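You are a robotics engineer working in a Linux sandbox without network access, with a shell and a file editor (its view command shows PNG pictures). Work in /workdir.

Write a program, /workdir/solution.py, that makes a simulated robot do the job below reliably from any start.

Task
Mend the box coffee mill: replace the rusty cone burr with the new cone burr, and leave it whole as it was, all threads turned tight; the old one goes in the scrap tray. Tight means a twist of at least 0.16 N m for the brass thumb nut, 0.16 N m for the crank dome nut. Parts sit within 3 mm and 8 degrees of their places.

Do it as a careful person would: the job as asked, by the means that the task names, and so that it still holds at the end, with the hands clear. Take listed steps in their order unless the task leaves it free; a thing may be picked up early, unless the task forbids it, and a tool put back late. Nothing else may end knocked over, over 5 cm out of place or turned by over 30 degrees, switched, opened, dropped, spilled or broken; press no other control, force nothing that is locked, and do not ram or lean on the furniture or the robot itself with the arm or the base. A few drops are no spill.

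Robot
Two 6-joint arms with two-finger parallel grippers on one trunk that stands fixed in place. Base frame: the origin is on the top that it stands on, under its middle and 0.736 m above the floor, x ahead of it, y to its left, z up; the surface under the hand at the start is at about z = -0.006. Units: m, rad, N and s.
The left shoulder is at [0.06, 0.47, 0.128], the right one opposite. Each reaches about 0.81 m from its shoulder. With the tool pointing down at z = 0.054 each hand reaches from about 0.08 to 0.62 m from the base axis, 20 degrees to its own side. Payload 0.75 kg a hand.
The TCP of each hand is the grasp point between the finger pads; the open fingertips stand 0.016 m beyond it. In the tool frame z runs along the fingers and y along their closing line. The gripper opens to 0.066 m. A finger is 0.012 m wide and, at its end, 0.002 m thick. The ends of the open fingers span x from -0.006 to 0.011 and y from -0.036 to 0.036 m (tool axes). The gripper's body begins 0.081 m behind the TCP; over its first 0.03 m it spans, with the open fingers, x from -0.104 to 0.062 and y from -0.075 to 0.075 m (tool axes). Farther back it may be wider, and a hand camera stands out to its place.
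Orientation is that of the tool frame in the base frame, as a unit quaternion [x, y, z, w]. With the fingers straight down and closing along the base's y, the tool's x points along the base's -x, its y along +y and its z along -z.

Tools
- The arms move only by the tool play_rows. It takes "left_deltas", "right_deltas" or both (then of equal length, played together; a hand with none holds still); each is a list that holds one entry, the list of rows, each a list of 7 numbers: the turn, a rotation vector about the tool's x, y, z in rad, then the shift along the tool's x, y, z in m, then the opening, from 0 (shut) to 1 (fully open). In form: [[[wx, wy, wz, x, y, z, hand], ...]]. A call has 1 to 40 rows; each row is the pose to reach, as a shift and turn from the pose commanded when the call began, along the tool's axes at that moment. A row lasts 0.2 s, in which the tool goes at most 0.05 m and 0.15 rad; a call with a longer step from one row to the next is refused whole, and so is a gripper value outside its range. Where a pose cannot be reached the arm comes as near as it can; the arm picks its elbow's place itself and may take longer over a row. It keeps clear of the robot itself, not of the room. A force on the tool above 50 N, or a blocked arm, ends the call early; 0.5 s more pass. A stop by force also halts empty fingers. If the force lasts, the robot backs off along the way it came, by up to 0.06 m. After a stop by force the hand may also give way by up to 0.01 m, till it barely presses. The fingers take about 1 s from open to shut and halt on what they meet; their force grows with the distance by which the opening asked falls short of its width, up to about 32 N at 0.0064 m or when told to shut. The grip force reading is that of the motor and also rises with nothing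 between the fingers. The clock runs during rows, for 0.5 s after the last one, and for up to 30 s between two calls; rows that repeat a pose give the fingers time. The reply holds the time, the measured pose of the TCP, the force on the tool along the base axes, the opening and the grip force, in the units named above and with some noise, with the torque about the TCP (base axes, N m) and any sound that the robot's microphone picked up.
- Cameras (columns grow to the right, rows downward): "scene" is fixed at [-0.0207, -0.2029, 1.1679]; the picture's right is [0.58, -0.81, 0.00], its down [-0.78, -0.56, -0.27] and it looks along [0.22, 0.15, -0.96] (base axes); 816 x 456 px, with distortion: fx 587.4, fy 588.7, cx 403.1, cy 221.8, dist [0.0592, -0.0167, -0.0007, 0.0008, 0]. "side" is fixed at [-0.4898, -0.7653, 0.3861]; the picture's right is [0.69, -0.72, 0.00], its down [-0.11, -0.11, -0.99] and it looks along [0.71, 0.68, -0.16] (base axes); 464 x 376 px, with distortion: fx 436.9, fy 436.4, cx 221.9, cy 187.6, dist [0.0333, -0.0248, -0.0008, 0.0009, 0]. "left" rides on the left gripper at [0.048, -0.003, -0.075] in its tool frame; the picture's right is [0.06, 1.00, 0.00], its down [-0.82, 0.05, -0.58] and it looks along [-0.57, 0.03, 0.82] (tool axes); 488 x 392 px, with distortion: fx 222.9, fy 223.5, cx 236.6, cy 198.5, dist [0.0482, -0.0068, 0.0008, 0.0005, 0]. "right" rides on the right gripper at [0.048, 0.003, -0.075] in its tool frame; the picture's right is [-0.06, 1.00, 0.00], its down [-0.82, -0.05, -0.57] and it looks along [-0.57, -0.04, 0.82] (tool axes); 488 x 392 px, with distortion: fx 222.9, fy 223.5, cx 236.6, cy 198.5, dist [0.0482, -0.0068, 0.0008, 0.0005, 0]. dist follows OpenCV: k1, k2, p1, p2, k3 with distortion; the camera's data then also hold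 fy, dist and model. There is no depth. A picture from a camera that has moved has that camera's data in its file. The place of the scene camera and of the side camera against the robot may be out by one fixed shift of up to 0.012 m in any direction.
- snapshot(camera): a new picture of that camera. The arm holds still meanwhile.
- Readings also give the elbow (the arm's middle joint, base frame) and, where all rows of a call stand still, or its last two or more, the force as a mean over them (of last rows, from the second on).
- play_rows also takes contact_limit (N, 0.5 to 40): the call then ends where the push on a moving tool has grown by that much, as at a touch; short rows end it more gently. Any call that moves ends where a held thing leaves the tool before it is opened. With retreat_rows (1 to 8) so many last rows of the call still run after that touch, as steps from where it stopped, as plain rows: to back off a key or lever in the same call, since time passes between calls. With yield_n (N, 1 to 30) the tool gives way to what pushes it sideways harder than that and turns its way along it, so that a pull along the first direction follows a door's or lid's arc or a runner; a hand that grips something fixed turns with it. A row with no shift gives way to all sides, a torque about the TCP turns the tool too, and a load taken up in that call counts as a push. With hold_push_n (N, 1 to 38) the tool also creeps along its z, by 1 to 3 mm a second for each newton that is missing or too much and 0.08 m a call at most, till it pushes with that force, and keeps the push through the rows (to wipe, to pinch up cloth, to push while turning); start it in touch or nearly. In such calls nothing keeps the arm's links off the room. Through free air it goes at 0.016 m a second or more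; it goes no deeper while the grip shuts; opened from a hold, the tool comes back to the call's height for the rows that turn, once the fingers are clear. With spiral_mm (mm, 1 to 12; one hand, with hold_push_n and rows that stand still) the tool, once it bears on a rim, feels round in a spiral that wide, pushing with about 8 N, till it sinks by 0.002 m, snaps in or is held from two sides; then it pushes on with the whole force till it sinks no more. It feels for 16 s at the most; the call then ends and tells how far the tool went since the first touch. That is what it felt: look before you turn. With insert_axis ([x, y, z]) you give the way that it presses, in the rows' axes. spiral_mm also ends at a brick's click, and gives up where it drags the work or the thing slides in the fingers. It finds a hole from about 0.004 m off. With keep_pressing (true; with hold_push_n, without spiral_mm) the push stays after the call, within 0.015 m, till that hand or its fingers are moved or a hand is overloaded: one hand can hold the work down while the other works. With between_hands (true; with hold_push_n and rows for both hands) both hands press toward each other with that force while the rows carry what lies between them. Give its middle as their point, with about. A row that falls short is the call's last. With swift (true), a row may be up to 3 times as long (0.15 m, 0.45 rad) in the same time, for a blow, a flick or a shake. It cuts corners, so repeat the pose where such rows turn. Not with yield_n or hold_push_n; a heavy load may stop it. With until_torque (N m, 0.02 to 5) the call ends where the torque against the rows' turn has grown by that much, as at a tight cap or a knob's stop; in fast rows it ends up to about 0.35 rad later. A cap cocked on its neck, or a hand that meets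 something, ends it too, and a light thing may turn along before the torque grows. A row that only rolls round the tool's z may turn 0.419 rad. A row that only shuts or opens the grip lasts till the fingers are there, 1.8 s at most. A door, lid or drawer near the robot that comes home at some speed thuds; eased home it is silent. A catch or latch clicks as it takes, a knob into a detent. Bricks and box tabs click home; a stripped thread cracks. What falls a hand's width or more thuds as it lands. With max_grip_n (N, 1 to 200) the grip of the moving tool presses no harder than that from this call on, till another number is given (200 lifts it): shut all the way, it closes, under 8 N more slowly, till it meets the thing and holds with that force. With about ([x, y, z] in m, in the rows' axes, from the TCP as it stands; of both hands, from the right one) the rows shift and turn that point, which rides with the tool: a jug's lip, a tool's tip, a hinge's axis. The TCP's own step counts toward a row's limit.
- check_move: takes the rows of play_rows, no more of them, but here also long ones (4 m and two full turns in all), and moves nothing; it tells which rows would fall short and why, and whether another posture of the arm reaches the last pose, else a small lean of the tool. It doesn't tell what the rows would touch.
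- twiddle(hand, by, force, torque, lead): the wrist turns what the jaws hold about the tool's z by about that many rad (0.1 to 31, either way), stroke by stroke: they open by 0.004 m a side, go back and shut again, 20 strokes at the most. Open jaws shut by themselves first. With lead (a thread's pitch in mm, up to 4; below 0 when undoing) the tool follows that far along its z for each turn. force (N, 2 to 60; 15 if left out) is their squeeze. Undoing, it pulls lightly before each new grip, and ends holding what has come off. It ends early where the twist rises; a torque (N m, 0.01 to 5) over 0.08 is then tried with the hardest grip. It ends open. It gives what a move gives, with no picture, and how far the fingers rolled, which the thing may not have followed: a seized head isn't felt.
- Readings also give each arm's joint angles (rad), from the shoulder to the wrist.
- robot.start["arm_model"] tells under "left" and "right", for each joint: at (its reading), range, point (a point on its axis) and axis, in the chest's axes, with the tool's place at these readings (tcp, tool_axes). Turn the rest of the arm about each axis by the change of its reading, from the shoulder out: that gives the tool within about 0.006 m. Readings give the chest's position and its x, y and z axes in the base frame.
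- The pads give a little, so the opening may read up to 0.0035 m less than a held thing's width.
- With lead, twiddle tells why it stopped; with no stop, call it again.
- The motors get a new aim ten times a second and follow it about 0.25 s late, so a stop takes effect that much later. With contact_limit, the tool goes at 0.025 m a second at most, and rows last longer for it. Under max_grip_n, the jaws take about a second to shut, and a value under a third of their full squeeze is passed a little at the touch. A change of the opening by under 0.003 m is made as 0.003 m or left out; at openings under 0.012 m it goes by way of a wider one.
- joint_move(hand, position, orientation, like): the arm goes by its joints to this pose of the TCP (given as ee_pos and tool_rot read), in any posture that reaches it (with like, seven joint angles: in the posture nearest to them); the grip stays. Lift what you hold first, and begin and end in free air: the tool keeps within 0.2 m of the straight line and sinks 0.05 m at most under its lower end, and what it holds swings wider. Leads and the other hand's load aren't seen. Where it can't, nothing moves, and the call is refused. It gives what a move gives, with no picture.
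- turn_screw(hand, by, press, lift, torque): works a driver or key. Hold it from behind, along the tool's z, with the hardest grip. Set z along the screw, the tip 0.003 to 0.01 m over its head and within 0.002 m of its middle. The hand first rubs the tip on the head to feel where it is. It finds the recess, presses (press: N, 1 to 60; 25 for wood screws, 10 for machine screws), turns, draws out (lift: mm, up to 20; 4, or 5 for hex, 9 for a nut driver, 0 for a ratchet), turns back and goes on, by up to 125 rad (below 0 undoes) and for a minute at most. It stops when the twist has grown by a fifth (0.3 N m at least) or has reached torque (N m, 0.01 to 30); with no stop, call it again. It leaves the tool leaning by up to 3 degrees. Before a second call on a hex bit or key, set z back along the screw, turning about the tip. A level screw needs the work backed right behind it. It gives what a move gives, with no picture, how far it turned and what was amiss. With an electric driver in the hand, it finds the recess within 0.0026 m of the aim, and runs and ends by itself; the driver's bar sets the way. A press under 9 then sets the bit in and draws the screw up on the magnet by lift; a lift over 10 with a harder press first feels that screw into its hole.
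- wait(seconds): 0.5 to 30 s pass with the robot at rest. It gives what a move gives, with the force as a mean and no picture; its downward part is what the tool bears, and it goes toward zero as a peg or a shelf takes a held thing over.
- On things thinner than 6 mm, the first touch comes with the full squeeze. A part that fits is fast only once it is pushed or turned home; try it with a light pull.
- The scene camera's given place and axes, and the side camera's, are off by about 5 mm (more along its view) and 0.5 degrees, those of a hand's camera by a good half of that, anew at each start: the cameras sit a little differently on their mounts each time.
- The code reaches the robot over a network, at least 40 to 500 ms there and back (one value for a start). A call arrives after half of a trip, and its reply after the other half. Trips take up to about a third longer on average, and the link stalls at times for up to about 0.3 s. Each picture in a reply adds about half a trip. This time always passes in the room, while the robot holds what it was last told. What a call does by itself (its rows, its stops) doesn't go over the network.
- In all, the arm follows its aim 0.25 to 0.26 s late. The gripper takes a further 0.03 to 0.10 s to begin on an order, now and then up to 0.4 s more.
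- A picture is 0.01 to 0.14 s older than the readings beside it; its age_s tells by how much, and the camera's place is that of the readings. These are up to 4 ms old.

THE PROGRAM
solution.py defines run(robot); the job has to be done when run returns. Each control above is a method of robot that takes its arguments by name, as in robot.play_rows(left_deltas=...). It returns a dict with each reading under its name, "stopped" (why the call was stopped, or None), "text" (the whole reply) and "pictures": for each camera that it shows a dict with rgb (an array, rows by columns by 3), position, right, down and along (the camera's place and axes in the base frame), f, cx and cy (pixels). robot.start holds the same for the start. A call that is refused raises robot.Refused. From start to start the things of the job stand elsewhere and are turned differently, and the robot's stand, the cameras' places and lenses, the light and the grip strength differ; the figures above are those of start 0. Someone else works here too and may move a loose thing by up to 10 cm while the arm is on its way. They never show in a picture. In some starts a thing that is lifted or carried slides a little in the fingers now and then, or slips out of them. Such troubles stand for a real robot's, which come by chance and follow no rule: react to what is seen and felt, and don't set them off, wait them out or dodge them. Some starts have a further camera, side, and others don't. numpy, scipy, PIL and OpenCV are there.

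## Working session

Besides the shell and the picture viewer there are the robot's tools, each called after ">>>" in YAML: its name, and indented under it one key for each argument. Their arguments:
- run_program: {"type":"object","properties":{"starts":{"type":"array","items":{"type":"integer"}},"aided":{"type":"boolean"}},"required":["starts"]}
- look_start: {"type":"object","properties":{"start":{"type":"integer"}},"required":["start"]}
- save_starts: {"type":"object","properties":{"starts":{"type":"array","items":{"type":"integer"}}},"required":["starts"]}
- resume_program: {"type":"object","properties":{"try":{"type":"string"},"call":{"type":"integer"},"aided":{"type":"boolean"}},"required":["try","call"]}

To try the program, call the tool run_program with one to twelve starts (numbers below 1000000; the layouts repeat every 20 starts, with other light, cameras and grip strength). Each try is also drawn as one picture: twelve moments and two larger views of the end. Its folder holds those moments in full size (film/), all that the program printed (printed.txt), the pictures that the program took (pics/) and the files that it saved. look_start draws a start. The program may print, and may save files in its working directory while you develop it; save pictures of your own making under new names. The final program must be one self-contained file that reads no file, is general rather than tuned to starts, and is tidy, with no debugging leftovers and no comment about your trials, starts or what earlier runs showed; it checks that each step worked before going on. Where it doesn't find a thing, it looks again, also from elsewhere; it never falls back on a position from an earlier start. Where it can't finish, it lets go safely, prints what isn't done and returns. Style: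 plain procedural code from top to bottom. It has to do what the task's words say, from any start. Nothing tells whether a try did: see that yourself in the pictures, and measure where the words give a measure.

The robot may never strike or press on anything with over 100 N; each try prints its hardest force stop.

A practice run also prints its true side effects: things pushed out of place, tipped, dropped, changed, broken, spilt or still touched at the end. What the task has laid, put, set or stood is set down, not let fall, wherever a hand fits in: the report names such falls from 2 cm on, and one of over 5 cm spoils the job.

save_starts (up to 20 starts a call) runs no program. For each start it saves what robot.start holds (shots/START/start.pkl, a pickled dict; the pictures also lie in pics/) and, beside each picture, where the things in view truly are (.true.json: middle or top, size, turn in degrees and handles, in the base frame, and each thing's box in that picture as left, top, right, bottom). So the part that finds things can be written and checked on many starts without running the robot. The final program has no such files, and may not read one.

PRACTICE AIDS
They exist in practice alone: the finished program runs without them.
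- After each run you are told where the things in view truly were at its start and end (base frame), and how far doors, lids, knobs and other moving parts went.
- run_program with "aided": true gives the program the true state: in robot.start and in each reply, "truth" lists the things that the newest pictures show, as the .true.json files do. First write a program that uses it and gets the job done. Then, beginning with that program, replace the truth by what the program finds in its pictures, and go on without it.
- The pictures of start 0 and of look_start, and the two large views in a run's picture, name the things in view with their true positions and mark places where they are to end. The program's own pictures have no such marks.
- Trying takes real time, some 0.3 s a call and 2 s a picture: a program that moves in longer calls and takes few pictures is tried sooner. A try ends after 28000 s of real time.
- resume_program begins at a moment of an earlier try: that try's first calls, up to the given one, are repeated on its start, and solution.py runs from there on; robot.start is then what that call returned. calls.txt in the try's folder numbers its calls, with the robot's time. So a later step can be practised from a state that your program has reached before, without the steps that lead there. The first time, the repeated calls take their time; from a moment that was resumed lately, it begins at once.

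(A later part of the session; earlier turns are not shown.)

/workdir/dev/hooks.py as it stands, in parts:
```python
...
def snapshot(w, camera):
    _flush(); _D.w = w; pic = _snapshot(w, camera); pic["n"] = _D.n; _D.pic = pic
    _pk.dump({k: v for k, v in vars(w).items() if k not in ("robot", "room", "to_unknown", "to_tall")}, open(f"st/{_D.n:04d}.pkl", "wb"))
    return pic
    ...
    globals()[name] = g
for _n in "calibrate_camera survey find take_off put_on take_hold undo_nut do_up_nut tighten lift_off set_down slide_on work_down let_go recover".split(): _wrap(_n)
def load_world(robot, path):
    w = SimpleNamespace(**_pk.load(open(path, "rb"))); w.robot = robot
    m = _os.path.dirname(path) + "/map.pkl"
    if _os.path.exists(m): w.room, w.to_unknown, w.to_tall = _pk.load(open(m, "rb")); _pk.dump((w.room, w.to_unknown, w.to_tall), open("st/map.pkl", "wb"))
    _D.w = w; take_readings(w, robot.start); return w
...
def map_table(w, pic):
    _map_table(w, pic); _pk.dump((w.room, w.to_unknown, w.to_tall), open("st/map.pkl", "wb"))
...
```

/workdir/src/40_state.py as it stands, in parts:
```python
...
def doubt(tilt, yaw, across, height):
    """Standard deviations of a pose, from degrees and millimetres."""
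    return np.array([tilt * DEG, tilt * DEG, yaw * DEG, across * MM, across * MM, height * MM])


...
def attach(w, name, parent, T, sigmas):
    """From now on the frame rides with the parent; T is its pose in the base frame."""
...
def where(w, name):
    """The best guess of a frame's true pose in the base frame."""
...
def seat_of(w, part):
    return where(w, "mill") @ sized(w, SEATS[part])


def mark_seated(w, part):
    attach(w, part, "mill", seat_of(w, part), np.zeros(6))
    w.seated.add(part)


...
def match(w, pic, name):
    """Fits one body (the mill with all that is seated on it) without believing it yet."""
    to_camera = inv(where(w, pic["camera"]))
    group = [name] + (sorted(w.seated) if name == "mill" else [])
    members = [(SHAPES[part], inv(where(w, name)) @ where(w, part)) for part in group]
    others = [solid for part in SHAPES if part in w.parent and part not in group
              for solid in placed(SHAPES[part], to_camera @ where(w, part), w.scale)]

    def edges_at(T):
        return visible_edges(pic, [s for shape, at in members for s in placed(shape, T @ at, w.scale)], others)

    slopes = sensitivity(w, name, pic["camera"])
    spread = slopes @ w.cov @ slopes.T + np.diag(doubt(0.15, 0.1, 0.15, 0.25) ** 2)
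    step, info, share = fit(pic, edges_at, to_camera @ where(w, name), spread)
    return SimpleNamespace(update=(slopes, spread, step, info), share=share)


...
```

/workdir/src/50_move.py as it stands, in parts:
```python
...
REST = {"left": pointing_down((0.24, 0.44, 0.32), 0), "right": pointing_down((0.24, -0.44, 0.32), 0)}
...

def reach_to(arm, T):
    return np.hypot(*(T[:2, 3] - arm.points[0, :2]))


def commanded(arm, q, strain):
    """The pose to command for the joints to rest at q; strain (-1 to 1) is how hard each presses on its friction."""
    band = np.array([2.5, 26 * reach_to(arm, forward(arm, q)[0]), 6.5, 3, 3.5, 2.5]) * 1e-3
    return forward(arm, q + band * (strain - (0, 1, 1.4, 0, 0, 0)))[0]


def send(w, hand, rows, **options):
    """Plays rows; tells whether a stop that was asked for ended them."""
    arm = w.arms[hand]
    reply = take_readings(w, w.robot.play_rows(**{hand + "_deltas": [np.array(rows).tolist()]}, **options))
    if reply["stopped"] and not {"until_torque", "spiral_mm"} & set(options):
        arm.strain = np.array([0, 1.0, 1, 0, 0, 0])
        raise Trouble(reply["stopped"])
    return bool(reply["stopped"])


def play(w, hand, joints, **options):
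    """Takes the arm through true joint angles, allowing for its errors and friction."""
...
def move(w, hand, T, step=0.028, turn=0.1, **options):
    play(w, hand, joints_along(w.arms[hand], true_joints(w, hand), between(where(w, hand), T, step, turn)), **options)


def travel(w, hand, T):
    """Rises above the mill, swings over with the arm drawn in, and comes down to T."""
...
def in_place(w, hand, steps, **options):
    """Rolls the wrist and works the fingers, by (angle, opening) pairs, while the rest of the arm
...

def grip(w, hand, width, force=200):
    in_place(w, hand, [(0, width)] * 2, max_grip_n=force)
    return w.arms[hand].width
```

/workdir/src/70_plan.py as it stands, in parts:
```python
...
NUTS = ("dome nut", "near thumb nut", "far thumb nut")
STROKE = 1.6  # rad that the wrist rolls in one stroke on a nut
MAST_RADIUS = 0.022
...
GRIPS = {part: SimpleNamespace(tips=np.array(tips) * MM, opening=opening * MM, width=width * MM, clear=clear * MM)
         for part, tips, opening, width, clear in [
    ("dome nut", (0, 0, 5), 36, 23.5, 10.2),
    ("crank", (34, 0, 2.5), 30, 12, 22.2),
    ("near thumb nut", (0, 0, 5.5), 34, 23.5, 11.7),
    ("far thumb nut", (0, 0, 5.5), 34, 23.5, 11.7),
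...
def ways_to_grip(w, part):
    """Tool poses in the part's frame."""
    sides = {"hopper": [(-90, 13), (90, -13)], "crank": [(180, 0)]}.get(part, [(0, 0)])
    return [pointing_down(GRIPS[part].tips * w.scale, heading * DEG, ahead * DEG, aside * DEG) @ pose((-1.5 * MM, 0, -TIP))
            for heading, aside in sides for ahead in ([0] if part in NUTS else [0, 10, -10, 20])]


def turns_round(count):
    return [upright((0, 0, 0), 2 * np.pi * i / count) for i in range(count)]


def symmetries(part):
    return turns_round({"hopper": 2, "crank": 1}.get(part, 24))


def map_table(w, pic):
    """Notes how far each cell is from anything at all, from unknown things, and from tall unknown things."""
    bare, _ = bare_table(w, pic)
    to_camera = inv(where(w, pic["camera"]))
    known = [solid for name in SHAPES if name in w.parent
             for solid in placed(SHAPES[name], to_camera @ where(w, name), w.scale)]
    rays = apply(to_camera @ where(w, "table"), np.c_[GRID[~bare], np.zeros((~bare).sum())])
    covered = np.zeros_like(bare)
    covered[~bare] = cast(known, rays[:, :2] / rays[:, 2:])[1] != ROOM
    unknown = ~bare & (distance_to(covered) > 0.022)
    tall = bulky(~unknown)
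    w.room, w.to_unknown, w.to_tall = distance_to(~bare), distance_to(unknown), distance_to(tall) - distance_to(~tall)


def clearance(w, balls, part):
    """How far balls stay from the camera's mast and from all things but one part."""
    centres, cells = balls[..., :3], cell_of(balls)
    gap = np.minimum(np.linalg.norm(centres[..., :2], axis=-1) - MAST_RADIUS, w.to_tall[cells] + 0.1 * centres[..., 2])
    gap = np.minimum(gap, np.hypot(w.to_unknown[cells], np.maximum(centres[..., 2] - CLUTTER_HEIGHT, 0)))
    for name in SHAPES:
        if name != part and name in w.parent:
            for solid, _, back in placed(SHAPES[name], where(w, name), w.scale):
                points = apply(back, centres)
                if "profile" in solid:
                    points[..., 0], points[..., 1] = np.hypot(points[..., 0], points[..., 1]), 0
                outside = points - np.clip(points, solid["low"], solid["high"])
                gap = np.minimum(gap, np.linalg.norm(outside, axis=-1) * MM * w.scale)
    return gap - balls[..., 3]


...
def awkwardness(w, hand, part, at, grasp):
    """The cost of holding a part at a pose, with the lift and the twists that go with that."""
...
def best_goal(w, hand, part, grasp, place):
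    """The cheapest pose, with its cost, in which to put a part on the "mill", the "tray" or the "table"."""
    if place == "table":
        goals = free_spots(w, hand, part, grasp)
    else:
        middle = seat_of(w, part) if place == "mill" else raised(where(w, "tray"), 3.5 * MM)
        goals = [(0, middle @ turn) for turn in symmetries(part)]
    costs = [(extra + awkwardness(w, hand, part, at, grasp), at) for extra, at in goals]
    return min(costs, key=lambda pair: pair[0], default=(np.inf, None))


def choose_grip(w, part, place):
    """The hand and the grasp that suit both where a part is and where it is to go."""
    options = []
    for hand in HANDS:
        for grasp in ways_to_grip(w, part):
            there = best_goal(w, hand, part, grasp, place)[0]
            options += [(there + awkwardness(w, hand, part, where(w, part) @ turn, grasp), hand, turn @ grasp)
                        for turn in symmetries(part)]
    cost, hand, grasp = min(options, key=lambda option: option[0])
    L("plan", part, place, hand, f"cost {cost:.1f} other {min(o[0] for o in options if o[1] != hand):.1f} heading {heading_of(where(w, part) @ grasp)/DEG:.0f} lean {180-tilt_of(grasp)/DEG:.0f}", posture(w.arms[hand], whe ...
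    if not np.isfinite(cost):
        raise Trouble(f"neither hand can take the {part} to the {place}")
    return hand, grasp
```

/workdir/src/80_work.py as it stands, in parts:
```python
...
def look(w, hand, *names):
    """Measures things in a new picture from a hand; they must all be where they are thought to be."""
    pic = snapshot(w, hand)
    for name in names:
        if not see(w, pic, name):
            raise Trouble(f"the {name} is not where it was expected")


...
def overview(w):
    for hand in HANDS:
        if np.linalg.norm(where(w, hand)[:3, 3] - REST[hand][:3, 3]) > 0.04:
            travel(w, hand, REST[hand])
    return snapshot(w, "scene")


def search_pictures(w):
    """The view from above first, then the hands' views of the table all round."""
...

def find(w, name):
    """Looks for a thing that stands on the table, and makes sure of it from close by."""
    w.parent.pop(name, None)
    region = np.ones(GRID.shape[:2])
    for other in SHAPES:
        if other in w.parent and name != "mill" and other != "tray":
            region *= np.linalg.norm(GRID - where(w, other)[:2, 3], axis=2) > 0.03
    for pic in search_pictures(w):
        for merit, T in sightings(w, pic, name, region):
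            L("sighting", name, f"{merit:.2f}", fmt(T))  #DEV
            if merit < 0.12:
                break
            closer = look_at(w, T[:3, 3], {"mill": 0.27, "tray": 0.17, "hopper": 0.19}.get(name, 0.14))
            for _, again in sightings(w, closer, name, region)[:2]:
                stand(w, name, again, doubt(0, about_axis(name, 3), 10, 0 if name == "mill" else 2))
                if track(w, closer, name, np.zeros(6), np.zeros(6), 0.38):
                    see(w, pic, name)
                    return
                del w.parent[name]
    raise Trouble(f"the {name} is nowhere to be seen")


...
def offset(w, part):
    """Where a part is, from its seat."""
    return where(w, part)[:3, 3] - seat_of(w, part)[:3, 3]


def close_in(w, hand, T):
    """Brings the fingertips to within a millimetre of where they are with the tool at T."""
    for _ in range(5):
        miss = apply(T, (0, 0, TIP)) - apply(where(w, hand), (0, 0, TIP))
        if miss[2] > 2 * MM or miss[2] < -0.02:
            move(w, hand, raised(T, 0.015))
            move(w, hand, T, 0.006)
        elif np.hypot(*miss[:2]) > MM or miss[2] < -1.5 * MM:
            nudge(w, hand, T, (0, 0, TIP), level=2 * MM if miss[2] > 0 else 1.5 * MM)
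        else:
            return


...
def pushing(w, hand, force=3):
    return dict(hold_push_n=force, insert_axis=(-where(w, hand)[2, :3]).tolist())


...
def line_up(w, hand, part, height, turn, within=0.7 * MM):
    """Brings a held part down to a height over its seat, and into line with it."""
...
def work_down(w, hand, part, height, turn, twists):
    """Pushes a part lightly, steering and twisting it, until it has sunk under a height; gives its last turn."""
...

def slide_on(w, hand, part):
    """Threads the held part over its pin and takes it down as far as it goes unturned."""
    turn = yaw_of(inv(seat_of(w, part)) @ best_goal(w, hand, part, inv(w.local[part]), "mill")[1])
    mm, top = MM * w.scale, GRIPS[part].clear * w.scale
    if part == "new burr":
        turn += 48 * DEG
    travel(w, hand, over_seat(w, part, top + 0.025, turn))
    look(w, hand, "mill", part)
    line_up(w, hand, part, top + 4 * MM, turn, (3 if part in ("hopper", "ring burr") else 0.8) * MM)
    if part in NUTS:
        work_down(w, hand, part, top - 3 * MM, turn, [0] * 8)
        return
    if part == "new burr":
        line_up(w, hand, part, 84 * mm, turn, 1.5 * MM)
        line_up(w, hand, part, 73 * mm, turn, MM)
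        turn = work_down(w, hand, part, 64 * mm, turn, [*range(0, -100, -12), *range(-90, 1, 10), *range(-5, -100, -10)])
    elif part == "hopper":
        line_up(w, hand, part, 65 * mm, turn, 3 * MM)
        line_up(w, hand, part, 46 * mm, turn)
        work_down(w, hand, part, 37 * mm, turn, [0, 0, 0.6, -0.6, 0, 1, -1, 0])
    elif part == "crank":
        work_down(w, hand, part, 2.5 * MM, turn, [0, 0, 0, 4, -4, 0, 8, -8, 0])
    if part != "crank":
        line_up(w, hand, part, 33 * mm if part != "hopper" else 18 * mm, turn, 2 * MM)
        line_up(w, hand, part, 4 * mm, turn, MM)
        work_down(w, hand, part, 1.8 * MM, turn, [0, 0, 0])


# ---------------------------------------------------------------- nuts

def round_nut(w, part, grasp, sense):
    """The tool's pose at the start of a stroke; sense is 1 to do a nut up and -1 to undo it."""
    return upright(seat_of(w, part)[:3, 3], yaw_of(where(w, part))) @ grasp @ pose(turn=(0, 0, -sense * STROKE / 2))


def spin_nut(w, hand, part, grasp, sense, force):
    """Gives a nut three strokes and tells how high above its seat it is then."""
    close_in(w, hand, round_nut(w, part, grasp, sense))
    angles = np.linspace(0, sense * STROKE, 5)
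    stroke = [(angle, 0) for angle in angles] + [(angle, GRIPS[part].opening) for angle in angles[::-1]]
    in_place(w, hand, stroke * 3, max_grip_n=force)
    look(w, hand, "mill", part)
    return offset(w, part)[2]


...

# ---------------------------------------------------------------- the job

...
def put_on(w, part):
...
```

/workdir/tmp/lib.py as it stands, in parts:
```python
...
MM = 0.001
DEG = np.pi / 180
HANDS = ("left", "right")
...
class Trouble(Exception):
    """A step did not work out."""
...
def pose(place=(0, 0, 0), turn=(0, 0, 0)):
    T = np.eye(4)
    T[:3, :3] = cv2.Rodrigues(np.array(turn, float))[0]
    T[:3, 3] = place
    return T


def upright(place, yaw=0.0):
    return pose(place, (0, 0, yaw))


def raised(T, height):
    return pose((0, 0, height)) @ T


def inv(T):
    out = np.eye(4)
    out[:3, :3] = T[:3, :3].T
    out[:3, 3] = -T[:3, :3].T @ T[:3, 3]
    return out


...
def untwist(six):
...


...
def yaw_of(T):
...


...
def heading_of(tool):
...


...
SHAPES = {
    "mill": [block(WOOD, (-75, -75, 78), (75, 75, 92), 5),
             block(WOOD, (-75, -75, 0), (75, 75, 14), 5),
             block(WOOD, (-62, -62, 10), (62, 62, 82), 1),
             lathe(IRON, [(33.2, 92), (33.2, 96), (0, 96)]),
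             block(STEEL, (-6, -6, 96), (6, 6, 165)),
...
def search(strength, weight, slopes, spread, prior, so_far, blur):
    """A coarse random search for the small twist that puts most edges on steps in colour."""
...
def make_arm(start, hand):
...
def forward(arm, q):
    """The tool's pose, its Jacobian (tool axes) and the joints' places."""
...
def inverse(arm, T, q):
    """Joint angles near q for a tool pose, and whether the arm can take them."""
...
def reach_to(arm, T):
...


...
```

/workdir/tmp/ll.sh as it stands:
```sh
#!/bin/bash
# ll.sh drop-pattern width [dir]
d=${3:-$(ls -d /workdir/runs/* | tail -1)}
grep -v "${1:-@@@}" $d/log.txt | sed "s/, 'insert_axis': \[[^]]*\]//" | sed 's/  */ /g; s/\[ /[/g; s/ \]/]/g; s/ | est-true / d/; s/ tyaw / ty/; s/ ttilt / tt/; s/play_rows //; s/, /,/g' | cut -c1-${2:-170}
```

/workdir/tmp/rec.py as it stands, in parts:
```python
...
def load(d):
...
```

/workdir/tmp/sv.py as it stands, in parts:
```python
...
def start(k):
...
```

```bash
cd /workdir && tmp/ll.sh "see l mill OK" 250
```

```text
[1 1114s] see l near thumb nut OK 0.55 chi 1.2 rel -43.7d [0. -0. 0.2] tilt 0.0 d[2.1 2.2 -2.3] ty-130.0 tt0
[1 1114s] ([0.201,0.07,0.126],[0.119,0.133],-130.0,0) [([0.265,0.027,0.09],[-0.007,0.187],-79.0,0)]
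[2 1117s] . l 2 [0. 0. 0. 0. 0. 0.] {'max_grip_n': 200} p [200.6 78.8 145.4] F [0.2,-0.4,-0.3] Tz -0.06 w 0.0235 q6 1.477 
[3 1122s] . l 16 [0. -0. 91.7 0. 0. 0.] {'until_torque': 0.08} p [200.4 78.1 145.4] F [-1.7,1.2,0.1] Tz 0.05 w 0.0235 q6 -0.117 
[4 1122s] False ([0.201,0.07,0.126],[0.119,0.133],138.0,0) [([0.265,0.026,0.09],[-0.007,0.187],-79.0,0)]
[5 1124s] . l 2 [0. 0. 0. 0. 0. 0.] {'max_grip_n': 200} p [201.2 77.9 145.1] F [0.9,-2.2,0.9] Tz -0.03 w 0.0335 q6 -0.124 
[6 1126s] . l 4 [0. -0. -91.7 0. 0. 0.] p [200.8 77.5 145.1] F [1.6,-1.2,1.5] Tz 0.0 w 0.0335 q6 1.473 
[7 1127s] . l 1 [-0.6 0.1 0.7 0.3 2. 0.] p [199.9 79.3 145.1] F [-0.5,2.2,-1.7] Tz 0.0 w 0.0335 q6 1.468 
[8 1128s] . l 3 [0.2 -0. -0.1 -0.1 -0.7 -0.] {'max_grip_n': 200} p [199.6 79.5 145.1] F [-0.3,0.9,-0.2] Tz 0.06 w 0.0245 q6 1.468 
[9 1133s] . l 16 [0. -0. 91.7 0. 0. 0.] {'until_torque': 0.08} p [199.9 79.7 145.] F [0.0,-1.0,0.1] Tz 0.03 w 0.0245 q6 -0.126 
[10 1133s] False ([0.201,0.07,0.126],[0.118,0.133],47.0,0) [([0.265,0.027,0.09],[-0.007,0.187],-79.0,0)]
[11 1134s] . l 2 [0. 0. 0. 0. 0. 0.] {'max_grip_n': 200} p [200.4 79.4 145.] F [0.8,-2.4,1.5] Tz 0.0 w 0.0345 q6 -0.127 
[12 1136s] . l 4 [0. -0. -91.7 0. 0. 0.] p [200.9 79.4 145.2] F [-0.6,3.3,-3.0] Tz -0.02 w 0.0345 q6 1.459 
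[13 1137s] . l 1 [0.3 0.4 -0.2 1.3 -1.1 -0.] p [200.9 79.2 145.5] F [-2.7,6.9,-2.1] Tz -0.03 w 0.0345 q6 1.466 
[14 1138s] . l 3 [-0.1 -0.2 0.1 -0.5 0.5 -0.] {'max_grip_n': 200} p [200.4 79.2 145.6] F [-1.4,2.8,0.0] Tz -0.01 w 0.0235 q6 1.466 
[15 1141s] . l 16 [0. 0. 91.7 0. 0. 0.] {'until_torque': 0.08} p [200.4 79. 145.6] F [-1.1,2.3,0.3] Tz -0.11 w 0.0235 q6 1.176 !{'stopped': 'stopped in row 4 (left hand): the torque grew by the amount asked; the commanded pose is now the measured one
[16 1141s] True ([0.201,0.07,0.125],[0.118,0.133],30.0,0) [([0.265,0.026,0.09],[-0.007,0.187],-79.0,0)]
[17 1142s] . l 3 [0. 0. 2.3 0. 0. 0.] p [200.4 79.1 145.6] F [-0.3,-0.5,0.5] Tz 0.13 w 0.0235 q6 1.171 
[18 1142s] ([0.201,0.07,0.125],[0.118,0.133],30.0,0) [([0.265,0.026,0.09],[-0.007,0.187],-79.0,0)]
[19 1144s] . l 3 [0. 0. 2.3 0. 0. 0.] p [200.5 79.1 145.6] F [0.0,-1.7,0.6] Tz 0.17 w 0.0235 q6 1.131 
[20 1144s] ([0.201,0.07,0.125],[0.118,0.133],27.0,0) [([0.265,0.026,0.09],[-0.007,0.187],-79.0,0)]
[21 1146s] . l 3 [-0. 0. 2.3 0. 0. 0.] p [200.5 79.1 145.6] F [-0.9,2.5,0.5] Tz 0.18 w 0.0235 q6 1.093 
[22 1146s] ([0.201,0.07,0.125],[0.118,0.133],25.0,0) [([0.265,0.026,0.09],[-0.007,0.187],-79.0,0)]
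[23 1148s] . l 3 [0. 0. 2.3 0. 0. 0.] p [200.5 79.1 145.6] F [-0.3,0.9,-0.6] Tz 0.17 w 0.0235 q6 1.056 
[24 1148s] ([0.201,0.07,0.125],[0.118,0.133],23.0,0) [([0.265,0.026,0.09],[-0.007,0.187],-79.0,0)]
[25 1150s] . l 3 [-0. -0. 2.3 0. 0. 0.] p [200.5 79.1 145.6] F [-1.0,1.2,0.0] Tz 0.22 w 0.0235 q6 1.016 
[26 1150s] ([0.201,0.07,0.125],[0.118,0.133],21.0,0) [([0.265,0.026,0.09],[-0.007,0.187],-79.0,0)]
[27 1152s] . l 3 [0. 0. 2.3 0. 0. 0.] p [200.4 79.1 145.6] F [-3.3,4.7,0.2] Tz 0.25 w 0.0235 q6 0.981 
[28 1152s] ([0.201,0.07,0.125],[0.118,0.133],19.0,0) [([0.265,0.026,0.09],[-0.007,0.187],-79.0,0)]
[29 1154s] . l 3 [-0. -0. 2.3 0. 0. 0.] p [200.5 79. 145.6] F [-3.1,3.8,-0.2] Tz 0.2 w 0.0235 q6 0.939 
[30 1154s] ([0.201,0.07,0.125],[0.118,0.133],17.0,0) [([0.265,0.026,0.09],[-0.007,0.187],-79.0,0)]
[31 1155s] . l 3 [-0. -0. 2.3 0. 0. 0.] p [200.5 79. 145.6] F [-0.9,1.2,-0.1] Tz 0.24 w 0.0235 q6 0.899 
[32 1155s] ([0.201,0.07,0.125],[0.118,0.133],14.0,0) [([0.265,0.026,0.09],[-0.007,0.187],-79.0,0)]
[33 1157s] . l 3 [0. 0. 2.3 0. 0. 0.] p [200.5 79. 145.6] F [-1.7,5.5,-0.4] Tz 0.31 w 0.0235 q6 0.864 
[34 1157s] ([0.201,0.07,0.125],[0.118,0.133],12.0,0) [([0.265,0.026,0.09],[-0.007,0.187],-79.0,0)]
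[35 1159s] . l 3 [0. 0. 2.3 0. 0. 0.] p [200.5 79.1 145.6] F [-3.0,5.9,0.0] Tz 0.29 w 0.0235 q6 0.827 
[36 1159s] ([0.201,0.07,0.125],[0.118,0.133],10.0,0) [([0.265,0.027,0.09],[-0.007,0.187],-79.0,0)]
[37 1161s] . l 3 [-0. -0. 2.3 0. 0. 0.] p [200.5 79.2 145.6] F [-4.1,7.5,0.2] Tz 0.36 w 0.0235 q6 0.794 
[38 1161s] ([0.201,0.07,0.125],[0.118,0.133],8.0,0) [([0.265,0.027,0.09],[-0.007,0.187],-79.0,0)]
[39 1163s] . l 3 [0. 0. 2.3 0. 0. 0.] p [200.5 79.2 145.6] F [-2.6,4.7,-0.6] Tz 0.38 w 0.0235 q6 0.754 
[40 1163s] ([0.201,0.07,0.125],[0.118,0.133],6.0,0) [([0.265,0.027,0.09],[-0.007,0.187],-79.0,0)]
[40 1163s] real 101.36641550064087 cpu 0.932455797
```

```bash
cd /workdir && ls runs | tr '\n' ' '; cat tmp/rec.py; cat src/*.py > tmp/lib.py; cat > tmp/kp.py <<'E'
import sys,pickle,glob; sys.path.insert(0,'/workdir/tmp')
from lib import *
np.set_printoptions(suppress=True,linewidth=200,precision=2)
for d in sorted(glob.glob('/workdir/runs/*')):
    try: f=open(d+'/rec.pkl','rb'); s=pickle.load(f)
    except Exception as e: continue
    if s.get('time_s',1)>0: continue
    arms={h:make_arm(s,h) for h in HANDS}
    def P(r,h): return pose(r[h+'_ee_pos'],Rotation.from_quat(r[h+'_tool_rot']).as_rotvec())
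    cmd={h:P(s,h) for h in HANDS}; D={h:[] for h in HANDS}; ok={h:True for h in HANDS}
    while True:
        try: k,a,r=pickle.load(f)
        except Exception: break
        if k in('snapshot','wait','check_move'): continue
        for h in HANDS:
            if k!='play_rows':
                if a.get('hand')==h: ok[h]=False
                continue
            if h+'_deltas' not in a: continue
            if r['stopped'] or 'hold_push_n' in a: ok[h]=False
            if not ok[h]: continue
            cmd[h]=cmd[h]@untwist(np.array(a[h+'_deltas'][0][-1][:6]))
            arm=arms[h]; q=inverse(arm,P(r,h),np.array(r[h+'_joint angles'])[arm.used])[0]; qc=inverse(arm,cmd[h],q)[0]
            T,J,_=forward(arm,q); R=T[:3,:3]
            tau=-J.T@np.r_[R.T@r[h+'_ft_torque'],R.T@np.array(r[h+'_ft_force'])]
            D[h].append(np.r_[qc-q,tau,reach_to(arm,T)])
    for h in HANDS:
        X=np.array(D[h])
        if len(X)<12: continue
        out=[]
        for j in (0,1,2):
            A=np.c_[X[:,6+j],np.ones(len(X)),X[:,12]-0.4]; y=X[:,j]*1e3; wt=np.ones(len(X))
            for _ in range(5):
                c=np.linalg.lstsq(A*wt[:,None],y*wt,rcond=None)[0]; e=y-A@c; wt=1/(1+(e/(3*np.median(abs(e))))**2)
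            out.append(f"J{j+1} {c} res {1.48*np.median(abs(e)):.1f} tau {np.percentile(X[:,6+j],[10,90])}")
        print(d[-11:],h[0],len(X),*out,sep=' | ')
E
OMP_NUM_THREADS=1 python3 tmp/kp.py
```

```text
002_start4 003_start1 003_start16 003_start18 003_start4 004_start4 005_start4 006_start4 007_start4 008_start4 009_start4 010_start11 010_start4 010_start7 011_start19 011_start4 012_start4 013_start4 014_start4 015_start4 016_start4 017_start4 018_start4 020_start4 021_start4 022_start4 023_start4 024_start4 import pickle,cv2
def load(d):
    f=open(d+'/rec.pkl','rb');out=[('start',{},pickle.load(f))]
    while True:
        try: out.append(pickle.load(f))
        except Exception: return out
def pic(rec,n):
    (c,p),=rec[n][2]['pictures'].items(); return c,dict(p,rgb=cv2.imdecode(p['rgb'],1))
/004_start4 | l | 20 | J1 [-3.7   0.52 -9.97] res 2.1 tau [-0.26  0.4 ] | J2 [ -7.62 -14.13 -49.  ] res 16.5 tau [-1.39  1.  ] | J3 [ 3.51  2.37 42.5 ] res 8.8 tau [-2.62  4.14]
/005_start4 | l | 77 | J1 [   2.03   22.04 -332.26] res 2.0 tau [-0.27  0.32] | J2 [ -0.36 -32.94 161.38] res 1.2 tau [-1.83  1.1 ] | J3 [   0.83   21.79 -244.94] res 5.5 tau [-2.24  3.68]
011_start19 | l | 64 | J1 [ 1.24  4.42 12.02] res 1.4 tau [-0.33  0.37] | J2 [ -0.79  -4.46 -52.74] res 6.5 tau [-1.58  1.  ] | J3 [ 1.45 -6.76 -8.87] res 4.1 tau [-3.22  3.58]
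/011_start4 | l | 33 | J1 [ 4.61  2.21 12.65] res 1.8 tau [-0.33  0.31] | J2 [  0.07  -2.9  -43.12] res 6.1 tau [-1.9   2.52] | J3 [ 2.41 -4.53 18.15] res 10.7 tau [-3.59  3.76]
```

```bash
cd /workdir && cat > tmp/kp.py <<'E'
import sys,pickle,glob; sys.path.insert(0,'/workdir/tmp')
from lib import *
np.set_printoptions(suppress=True,linewidth=200,precision=2)
ALL=[]
for d in sorted(glob.glob('/workdir/runs/'+(sys.argv[1] if len(sys.argv)>1 else '*'))):
    try: f=open(d+'/rec.pkl','rb'); s=pickle.load(f)
    except Exception as e: continue
    if 'arm_model' not in s: s0=pickle.load(open('/workdir/shots/%d/start.pkl'%(int(d.split('start')[1])%20),'rb'))
    else: s0=s
    arms={h:make_arm(s0,h) for h in HANDS}
    def P(r,h): return pose(r[h+'_ee_pos'],Rotation.from_quat(r[h+'_tool_rot']).as_rotvec())
    def S(r,h):
        arm=arms[h]; q=inverse(arm,P(r,h),np.array(r[h+'_joint angles'])[arm.used])[0]
        T,J,_=forward(arm,q); R=T[:3,:3]
        return q,T,-J.T@np.r_[R.T@r[h+'_ft_torque'],R.T@np.array(r[h+'_ft_force'])]
    last={h:S(s,h) for h in HANDS}; D={h:[] for h in HANDS}
    while True:
        try: k,a,r=pickle.load(f)
        except Exception: break
        if k in('snapshot','wait','check_move'): continue
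        for h in HANDS:
            now=S(r,h)
            if k=='play_rows' and h+'_deltas' in a and not r['stopped'] and 'hold_push_n' not in a:
                qc=inverse(arms[h],last[h][1]@untwist(np.array(a[h+'_deltas'][0][-1][:6])),now[0])[0]
                if np.linalg.norm(now[1][:3,3]-last[h][1][:3,3])<0.06 and now[0][2]>0.5: D[h].append(np.r_[qc-now[0],now[2]-last[h][2],now[2],now[0]-last[h][0],reach_to(arms[h],now[1])])
            last[h]=now
    for h in HANDS:
        X=np.array(D[h])
        if len(X)<15: continue
        out=[]; ALL.append(X)
        for j in (0,1,2):
            A=X[:,6+j:7+j]; y=X[:,j]*1e3; wt=np.ones(len(X))
            for _ in range(5):
                c=np.linalg.lstsq(A*wt[:,None],y*wt,rcond=None)[0]; e=y-A@c; wt=1/(1+(e/(4*np.median(abs(e))))**2)
            m=lambda k:np.median(X[k,12+j]) if k.any() else np.nan
            out.append(f"J{j+1} {c} res {1.48*np.median(abs(e)):.1f} tau {m(X[:,18+j]<-.004):.2f} {m(X[:,18+j]>.004):.2f}")
        print(d[-11:],h[0],len(X),f"r {np.median(X[:,24]):.2f}",*out,sep=' | ')
np.save('/workdir/tmp/kp.npy',np.vstack(ALL))
E
OMP_NUM_THREADS=1 python3 tmp/kp.py 2>&1 | tail -30
```

```text
/004_start4 | l | 18 | r 0.49 | J1 [-0.22] res 2.7 tau -0.29 -0.14 | J2 [-2.73] res 7.8 tau 0.92 -1.01 | J3 [3.34] res 7.6 tau -1.24 3.35
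/005_start4 | l | 76 | r 0.47 | J1 [0.34] res 0.9 tau 0.29 0.15 | J2 [-0.37] res 1.4 tau -1.40 -1.08 | J3 [0.4] res 3.4 tau -0.13 0.93
/006_start4 | l | 43 | r 0.49 | J1 [1.56] res 1.1 tau -0.31 -0.65 | J2 [0.07] res 1.4 tau 4.51 nan | J3 [0.02] res 3.3 tau -0.18 1.98
/007_start4 | l | 55 | r 0.49 | J1 [0.56] res 1.7 tau 0.40 -0.19 | J2 [0.2] res 1.9 tau 1.88 -1.15 | J3 [0.02] res 3.4 tau -1.54 1.07
/008_start4 | l | 22 | r 0.38 | J1 [2.64] res 3.7 tau -0.13 -0.17 | J2 [2.51] res 5.3 tau -1.69 0.66 | J3 [3.5] res 4.4 tau -1.64 1.40
/009_start4 | l | 40 | r 0.43 | J1 [-1.1] res 2.1 tau 0.63 0.03 | J2 [1.1] res 4.7 tau -0.85 1.08 | J3 [3.89] res 5.3 tau -1.19 1.31
010_start11 | l | 120 | r 0.36 | J1 [2.69] res 3.1 tau -0.09 0.14 | J2 [1.02] res 4.8 tau -0.09 -0.40 | J3 [1.72] res 8.0 tau -2.06 1.92
010_start11 | r | 120 | r 0.35 | J1 [3.22] res 4.1 tau -0.03 0.07 | J2 [1.51] res 5.8 tau -0.00 -0.13 | J3 [2.39] res 7.0 tau -1.42 2.34
/010_start4 | l | 120 | r 0.36 | J1 [1.39] res 2.9 tau -0.03 0.06 | J2 [1.4] res 4.8 tau 0.03 -0.42 | J3 [2.37] res 6.4 tau -2.21 2.23
/010_start4 | r | 120 | r 0.35 | J1 [3.23] res 3.9 tau -0.12 0.18 | J2 [2.48] res 5.1 tau -0.84 -0.27 | J3 [1.24] res 6.4 tau -1.49 1.06
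/010_start7 | l | 120 | r 0.36 | J1 [0.04] res 3.5 tau 0.00 -0.00 | J2 [1.71] res 4.7 tau -0.07 -0.36 | J3 [2.2] res 6.5 tau -1.91 1.82
/010_start7 | r | 120 | r 0.35 | J1 [5.61] res 3.0 tau -0.04 0.09 | J2 [2.21] res 4.6 tau -0.86 0.63 | J3 [2.01] res 5.5 tau -1.06 1.50
011_start19 | l | 56 | r 0.49 | J1 [0.51] res 1.1 tau -0.09 nan | J2 [-0.66] res 7.1 tau 0.90 -0.70 | J3 [1.] res 4.2 tau -3.33 1.81
/011_start4 | l | 52 | r 0.47 | J1 [-0.43] res 1.3 tau -0.16 nan | J2 [4.29] res 6.6 tau 1.37 0.21 | J3 [0.75] res 7.5 tau -3.13 1.60
/012_start4 | l | 32 | r 0.45 | J1 [1.21] res 2.6 tau -0.27 0.07 | J2 [4.12] res 3.7 tau -1.55 1.23 | J3 [3.41] res 5.8 tau -1.61 1.35
/013_start4 | l | 51 | r 0.45 | J1 [2.85] res 2.7 tau -0.12 0.34 | J2 [5.9] res 7.5 tau -3.04 1.10 | J3 [3.28] res 6.8 tau -2.29 1.41
/014_start4 | l | 20 | r 0.49 | J1 [1.75] res 3.0 tau -0.13 nan | J2 [4.39] res 13.6 tau 0.17 9.84 | J3 [2.62] res 8.6 tau 3.71 1.35
/015_start4 | l | 17 | r 0.49 | J1 [2.13] res 0.8 tau -0.53 0.53 | J2 [0.52] res 8.0 tau -0.03 0.09 | J3 [2.41] res 6.3 tau -2.45 3.26
/016_start4 | l | 21 | r 0.49 | J1 [-1.5] res 2.1 tau -0.45 0.06 | J2 [-7.09] res 12.7 tau 0.10 -2.04 | J3 [2.17] res 8.9 tau -3.70 3.66
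/017_start4 | l | 26 | r 0.45 | J1 [0.53] res 2.8 tau -0.04 0.12 | J2 [4.85] res 5.3 tau -1.59 0.94 | J3 [3.01] res 5.3 tau -1.05 1.26
/018_start4 | l | 111 | r 0.42 | J1 [4.05] res 2.5 tau -0.07 -0.40 | J2 [0.01] res 0.9 tau -1.52 1.16 | J3 [0.18] res 1.4 tau -0.22 1.30
/023_start4 | l | 22 | r 0.42 | J1 [2.5] res 1.4 tau -0.43 -1.00 | J2 [8.04] res 6.8 tau -1.91 0.34 | J3 [1.61] res 3.3 tau -0.96 1.45
/024_start4 | l | 23 | r 0.42 | J1 [-0.1] res 0.9 tau nan nan | J2 [1.19] res 1.0 tau nan nan | J3 [-0.49] res 1.1 tau nan nan
```

```bash
cd /workdir && python3 - <<'E'
def sub(p,a,b):
    s=open(p).read(); assert s.count(a)==1,(p,a,s.count(a)); open(p,'w').write(s.replace(a,b))
p='src/50_move.py'
sub(p,'''def reach_to(arm, T):
    return np.hypot(*(T[:2, 3] - arm.points[0, :2]))


def commanded(arm, q, strain):
    """The pose to command for the joints to rest at q; strain (-1 to 1) is how hard each presses on its friction."""
    band = np.array([2.5, 26 * reach_to(arm, forward(arm, q)[0]), 6.5, 3, 3.5, 2.5]) * 1e-3
    return forward(arm, q + band * (strain - (0, 1, 1.4, 0, 0, 0)))[0]
''','''def dead_band(arm, q):
    """How far each joint's command has to lead before it overcomes the friction."""
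    reach = np.hypot(*(forward(arm, q)[0][:2, 3] - arm.points[0, :2]))
    return np.array([2.5, 26 * reach, 6.5, 3, 3.5, 2.5]) * 1e-3


def commanded(arm, q, strain):
    """The pose to command for the joints to rest at q; strain is each joint's lead, in dead bands."""
    return forward(arm, q + dead_band(arm, q) * (strain - (0, 1, 1.4, 0, 0, 0)))[0]
''')
sub(p,'''        raise Trouble(reply["stopped"])
''','''        raise Trouble(reply["stopped"])
    if "hold_push_n" in options:
        down = np.linalg.solve(forward(arm, arm.q)[1], (0, 0, 0, *options["insert_axis"])) / dead_band(arm, arm.q)
        arm.strain = down / down[1] * (1 if reply["stopped"] else 1.6)
''')
p='src/70_plan.py'
sub(p,'''        goals = [(0, middle @ turn) for turn in symmetries(part)]
''','''        goals = [(0, middle @ turn) for turn in turns_round(1 if part in PUT_BACK_UNTURNED else 24)]
''')
sub(p,'''STROKE = 1.6''','''PUT_BACK_UNTURNED = ("ring burr", "hopper", "crank")
STROKE = 1.6''')
sub(p,'''        for grasp in ways_to_grip(w, part):
            there = best_goal(w, hand, part, grasp, place)[0]
            options += [(there + awkwardness(w, hand, part, where(w, part) @ turn, grasp), hand, turn @ grasp)
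                        for turn in symmetries(part)]
''','''        for way in ways_to_grip(w, part):
            picks = sorted([(awkwardness(w, hand, part, where(w, part), turn @ way), turn @ way)
                            for turn in symmetries(part)], key=lambda pair: pair[0])
            for here, grasp in picks if place == "mill" and part in PUT_BACK_UNTURNED else picks[:1]:
                options.append((here + best_goal(w, hand, part, grasp, place)[0], hand, grasp))
''')
sub(p,'''    known = [solid for name in SHAPES if name in w.parent
''','''    known = [solid for name in located(w)
''')
sub(p,'''    for name in SHAPES:
        if name != part and name in w.parent:
''','''    for name in located(w):
        if name != part:
''')
p='src/40_state.py'
sub(p,'''def mark_seated(w, part):
    attach(w, part, "mill", seat_of(w, part), np.zeros(6))
    w.seated.add(part)
''','''def located(w):
    """The things whose places are known."""
    return [name for name in SHAPES if w.parent.get(name) in (*HANDS, *w.parent)]
''')
sub(p,'''for part in SHAPES if part in w.parent and part not in group''','''for part in located(w) if part not in group''')
p='src/80_work.py'
sub(p,'''            travel(w, hand, REST[hand])
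    return snapshot(w, "scene")
''','''            travel(w, hand, REST[hand])
    pic = snapshot(w, "scene")
    map_table(w, pic)
    return pic
''')
sub(p,'''    for other in SHAPES:
        if other in w.parent and name != "mill" and other != "tray":
''','''    for other in located(w):
        if name != "mill" and other != "tray":
''')
sub(p,'''        find(w, name)


# -''','''        find(w, name)
    overview(w)


# -''')
sub(p,'''        elif np.hypot(*miss[:2]) > MM or miss[2] < -1.5 * MM:
''','''        elif np.hypot(*miss[:2]) > MM or miss[2] < -1.5 * MM or abs(yaw_of(inv(T) @ where(w, hand))) > 3 * DEG:
''')
sub(p,'''        work_down(w, hand, part, top - 3 * MM, turn, [0] * 8)
        return
''','''        feel_for_pin(w, hand, part, top - 2 * MM, turn)
        return
''')
sub(p,'''def slide_on(w, hand, part):''','''def feel_for_pin(w, hand, part, height, turn):
    """Lets the hand feel round until the part has sunk under a height."""
    for spiral in (3, 4, 5):
        in_place(w, hand, [(0, 0)] * 2, spiral_mm=spiral, **pushing(w, hand, 4))
        look(w, hand, "mill", part)
        if offset(w, part)[2] < height and np.hypot(*offset(w, part)[:2]) < 4 * MM:
            return
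        move(w, hand, raised(where(w, hand), 0.02))
        line_up(w, hand, part, GRIPS[part].clear * w.scale + 4 * MM, turn)
    raise Trouble(f"the {part} does not find its pin")


def slide_on(w, hand, part):''')
s=open(p).read()
a=s.index('def spin_nut'); b=s.index('# ---------------------------------------------------------------- the job')
s=s[:a]+'''def spin_nut(w, hand, part, grasp, sense, **options):
    """Gives a nut three quick strokes; tells whether a stop on torque cut them short."""
    close_in(w, hand, round_nut(w, part, grasp, sense))
    angles = np.linspace(0, sense * STROKE, 5)
    stroke = [(angle, 0) for angle in angles] + [(angle, GRIPS[part].opening) for angle in angles[::-1]]
    stiff = in_place(w, hand, stroke * 3, **options)
    if stiff:
        grip(w, hand, GRIPS[part].opening)
    look(w, hand, "mill", part)
    return stiff


def wring_nut(w, hand, part, grasp, angle, **options):
    """Gives a nut one slow, short stroke; tells whether a stop on torque cut it short."""
    close_in(w, hand, round_nut(w, part, grasp, np.sign(angle)))
    grip(w, hand, 0)
    stiff = in_place(w, hand, [(step, 0) for step in np.linspace(0, angle, 9)[1:]], **options)
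    grip(w, hand, GRIPS[part].opening)
    look(w, hand, "mill", part)
    return stiff


def undo_nut(w, hand, part, grasp):
    """Turns a nut until it no longer rises."""
    attach(w, part, "mill", where(w, part), doubt(0, 0, 0, 1))
    wring_nut(w, hand, part, grasp, -0.35)
    heights = [0, 0]
    for _ in range(18):
        spin_nut(w, hand, part, grasp, -1)
        heights.append(offset(w, part)[2])
        if heights[-1] > 3 * MM and heights[-1] - heights[-3] < 0.5 * MM:
            return
    raise Trouble(f"the {part} does not come undone")


def do_up_nut(w, hand, part, grasp):
    """Runs a nut down its thread and tightens it."""
    for _ in range(14):
        if spin_nut(w, hand, part, grasp, 1, until_torque=SNUG) and offset(w, part)[2] < 1.5 * MM:
            if wring_nut(w, hand, part, grasp, 0.45, until_torque=TIGHT):
                return
    raise Trouble(f"the {part} does not do up")


'''+s[b:]
s=s.replace('''# ---------------------------------------------------------------- nuts
''','''# ---------------------------------------------------------------- nuts

SNUG, TIGHT = 0.08, 0.22  # N m

''')
s=s.replace('''    if part in NUTS:
        do_up_nut(w, hand, part)
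''','''    if part in NUTS:
        on_thread = raised(upright(seat_of(w, part)[:3, 3], heading_of(where(w, hand))), offset(w, part)[2])
        grip(w, hand, GRIPS[part].opening)
        w.arms[hand].holds = None
        attach(w, part, "mill", on_thread, doubt(0, 0, 0, 2))
        look(w, hand, "mill", part)
        do_up_nut(w, hand, part, ways_to_grip(w, part)[0])
''')
open(p,'w').write(s)
p='src/50_move.py'
sub(p,'''def grip(w, hand, width, force=200):
    in_place(w, hand, [(0, width)] * 2, max_grip_n=force)''','''def grip(w, hand, width):
    in_place(w, hand, [(0, width)] * 2)''')
E
cat > tmp/sub.py <<'E'
def sub(p,a,b,n=1):
    p=p if '/' in p else [f for f in __import__('glob').glob('/workdir/src/*.py') if p in f][0]
    s=open(p).read(); assert s.count(a)==n,(p,a,s.count(a)); open(p,'w').write(s.replace(a,b))
def put(name,text):
    "replace a whole top-level function"
    import re,glob
    for p in glob.glob('/workdir/src/*.py'):
        s=open(p).read(); m=re.search(r'^def %s\(.*?(?=^\S|\Z)'%name,s,re.S|re.M)
        if m:
            open(p,'w').write(s[:m.start()]+(text.strip('\n')+('\n\n\n' if name!='run' else '\n') if text else '')+s[m.end():]); return
    raise KeyError(name)
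E
sed -i 's/tighten lift_off/wring_nut feel_for_pin lift_off/' dev/hooks.py
cat > dev/e15.py <<'E'
def run(robot):
    w = load_world(robot, "/workdir/runs/023_start4/st/0027.pkl"); h = "left"; part = "near thumb nut"
    in_place(w, h, [(0, 0.034)], max_grip_n=200)
    look(w, h, "mill", part)
    do_up_nut(w, h, part, ways_to_grip(w, part)[0])
    for part in ("far thumb nut", "crank", "dome nut"): put_on(w, part)
    overview(w)
E
./build.sh dev dev/e15.py; cat src/*.py > tmp/lib.py; cat tmp/sv.py tmp/sv1.py
```

```text
1508 solution.py
import pickle,json,lib
from lib import *
np.set_printoptions(suppress=True,precision=1,linewidth=200)
def start(k):
    st=pickle.load(open(f'/workdir/shots/{k}/start.pkl','rb')); w=make_world(SimpleNamespace(start=st)); T={}
    import glob
    for f in glob.glob(f'/workdir/shots/{k}/pics/*.true.json'):
        d=json.load(open(f)); d=d if isinstance(d,list) else d['things']
        T.update({t['name']:t for t in d})
    return w,prepare(w,'scene',st['pictures']['scene']),T,st
from sv import *
import sys,time
ims=[]
for k in range(int(sys.argv[1]),int(sys.argv[2])):
    w,pic,T,st=start(k); t=time.time(); pic['hidden'][:]=0
    free=bare_table(w,pic)[0]; allowed=np.minimum(blurred(free,0.03)/0.5,1)*~bulky(free); inner=blurred(free,0.1)>0.25; out=[]
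    for n,tn in (('mill','box coffee mill'),('tray','scrap tray'),('new burr','new cone burr')):
        if n=='mill':
            stand(w,'mill',np.eye(4),doubt(0,0,0,0))
            for p in list(w.seated): mark_seated(w,p)
        S=sightings(w,pic,n,1)
        if n=='new burr':
            c=np.array(T[tn]['centre'][:2])+where(w,'mill')[:2,3]-T['box coffee mill']['centre'][:2]
            out.append(' '.join(f"{m*100:.0f}"+'*'*int(np.linalg.norm(p-c)<.02) for m,p in likely_places(w,pic,n,1))+' ; '+' '.join(f"{m*100:.0f}"+'*'*int(np.linalg.norm(p[:2,3]-c)<.02) for m,p in S)); continue
        if not S: out.append('NONE'); continue
        stand(w,n,S[0][1],doubt(0,2,3,0)); tr=T.get(tn,dict(centre=[9,9],yaw=0))
        e=np.linalg.norm(S[0][1][:2,3]-tr['centre'][:2])*1000; dy=yaw_of(S[0][1])/DEG-tr['yaw']
        out.append(f"{e:.0f}mm "+{'mill':f"{(dy+90)%360-180:.0f}d",'tray':f"{(dy+90)%180-90:.0f}d"}.get(n,'')+' '+'/'.join(f'{m*100:.0f}' for m,_ in S[:2]))
    print(k,' | '.join(out),f'{time.time()-t:.0f}s',flush=True)
    P=apply(inv(where(w,pic['camera'])),np.dstack([GRID,np.zeros(GRID.shape[:2])])); im=cv2.remap(pic['rgb'],project(pic,P).astype(np.float32),None,1)
    im[free]=(255,255,200); im=cv2.resize(im[::-1,::-1,::-1],None,fx=.4,fy=.4,interpolation=cv2.INTER_AREA); cv2.putText(im,str(k),(4,14),0,.5,(0,0,255),1); ims.append(im)
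cv2.imwrite(f'm{sys.argv[1]}.jpg',np.vstack([np.hstack(ims[i:i+4]) for i in range(0,20,4)]))
```

>>> resume_program:
  try: "runs/023_start4"
  call: 661
  aided: true

```text
start 4: the program ran to its end; ended at 1380 s after 152 calls; force stops 0; side effects: none; picture: runs/025_start4/film.png
truly, at the start (base frame, m): new cone burr middle [0.472, 0.077, 0.009], turned 8.0 degrees; ring burr middle [0.272, 0.018, 0.103], turned -81.0 degrees; bean hopper middle [0.272, 0.018, 0.122], turned -36.0 degrees; mill crank middle [0.226, 0.011, 0.184], turned -171.0 degrees; brass thumb nut middle [0.21, 0.064, 0.127], turned 110.0 degrees; brass thumb nut middle [0.335, -0.028, 0.127], turned -135.0 degrees; crank dome nut middle [0.272, 0.018, 0.186], turned -81.0 degrees; rusty cone burr middle [0.272, 0.018, 0.108], turned -81.0 degrees; scrap top [0.24, 0.332, -0.004], turned -42.0 degrees; box coffee mill middle [0.272, 0.018, 0.09], turned -81.0 degrees; scrap tray middle [0.24, 0.332, 0.006], turned -42.0 degrees; box mill drawer middle [0.257, 0.016, 0.022], slid to 0.0 (shut 0.0, open 0.077); burr card middle [0.305, -0.26, -0.005], turned -81.0 degrees; water flask middle [0.014, 0.12, 0.031], turned -90.0 degrees
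truly, at the end (base frame, m): new cone burr middle [0.276, 0.032, 0.108], turned -78.0 degrees; ring burr middle [0.276, 0.031, 0.103], turned -77.0 degrees; bean hopper middle [0.275, 0.032, 0.122], turned -33.0 degrees; mill crank middle [0.204, 0.178, 0.013], turned -171.0 degrees; brass thumb nut middle [0.21, 0.075, 0.125], turned 10.0 degrees; brass thumb nut middle [0.34, -0.01, 0.128], turned 22.0 degrees; rusty cone burr middle [0.33, 0.178, 0.009], turned -62.0 degrees; box coffee mill middle [0.275, 0.033, 0.09], turned -78.0 degrees; box mill drawer middle [0.26, 0.029, 0.022], slid to 0.0 (shut 0.0, open 0.077); burr card middle [0.305, -0.26, -0.005], turned -81.0 degrees; coffee mill leaflet middle [0.594, -0.202, 0.119], turned -85.0 degrees; water flask middle [0.014, 0.12, 0.031], turned -90.0 degrees; scrap tray middle [0.24, 0.332, 0.006], turned -42.0 degrees
truly, parts that move: box mill drawer slides from 0 (shut) to 77 (open) mm: 0 at the start, 0 to 0 on the way, 0 at the end
CRASH n a if isinstance(x, (str, float, int))]); r = fn(w, *a, **k)
                                                                            ~~^^^^^^^^^^^^
  File "solution.py", line 1374, in do_up_nut
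    raise Trouble(f"the {part} does not do up")
<run_path>.Trouble: the far thumb nut does not do up
```

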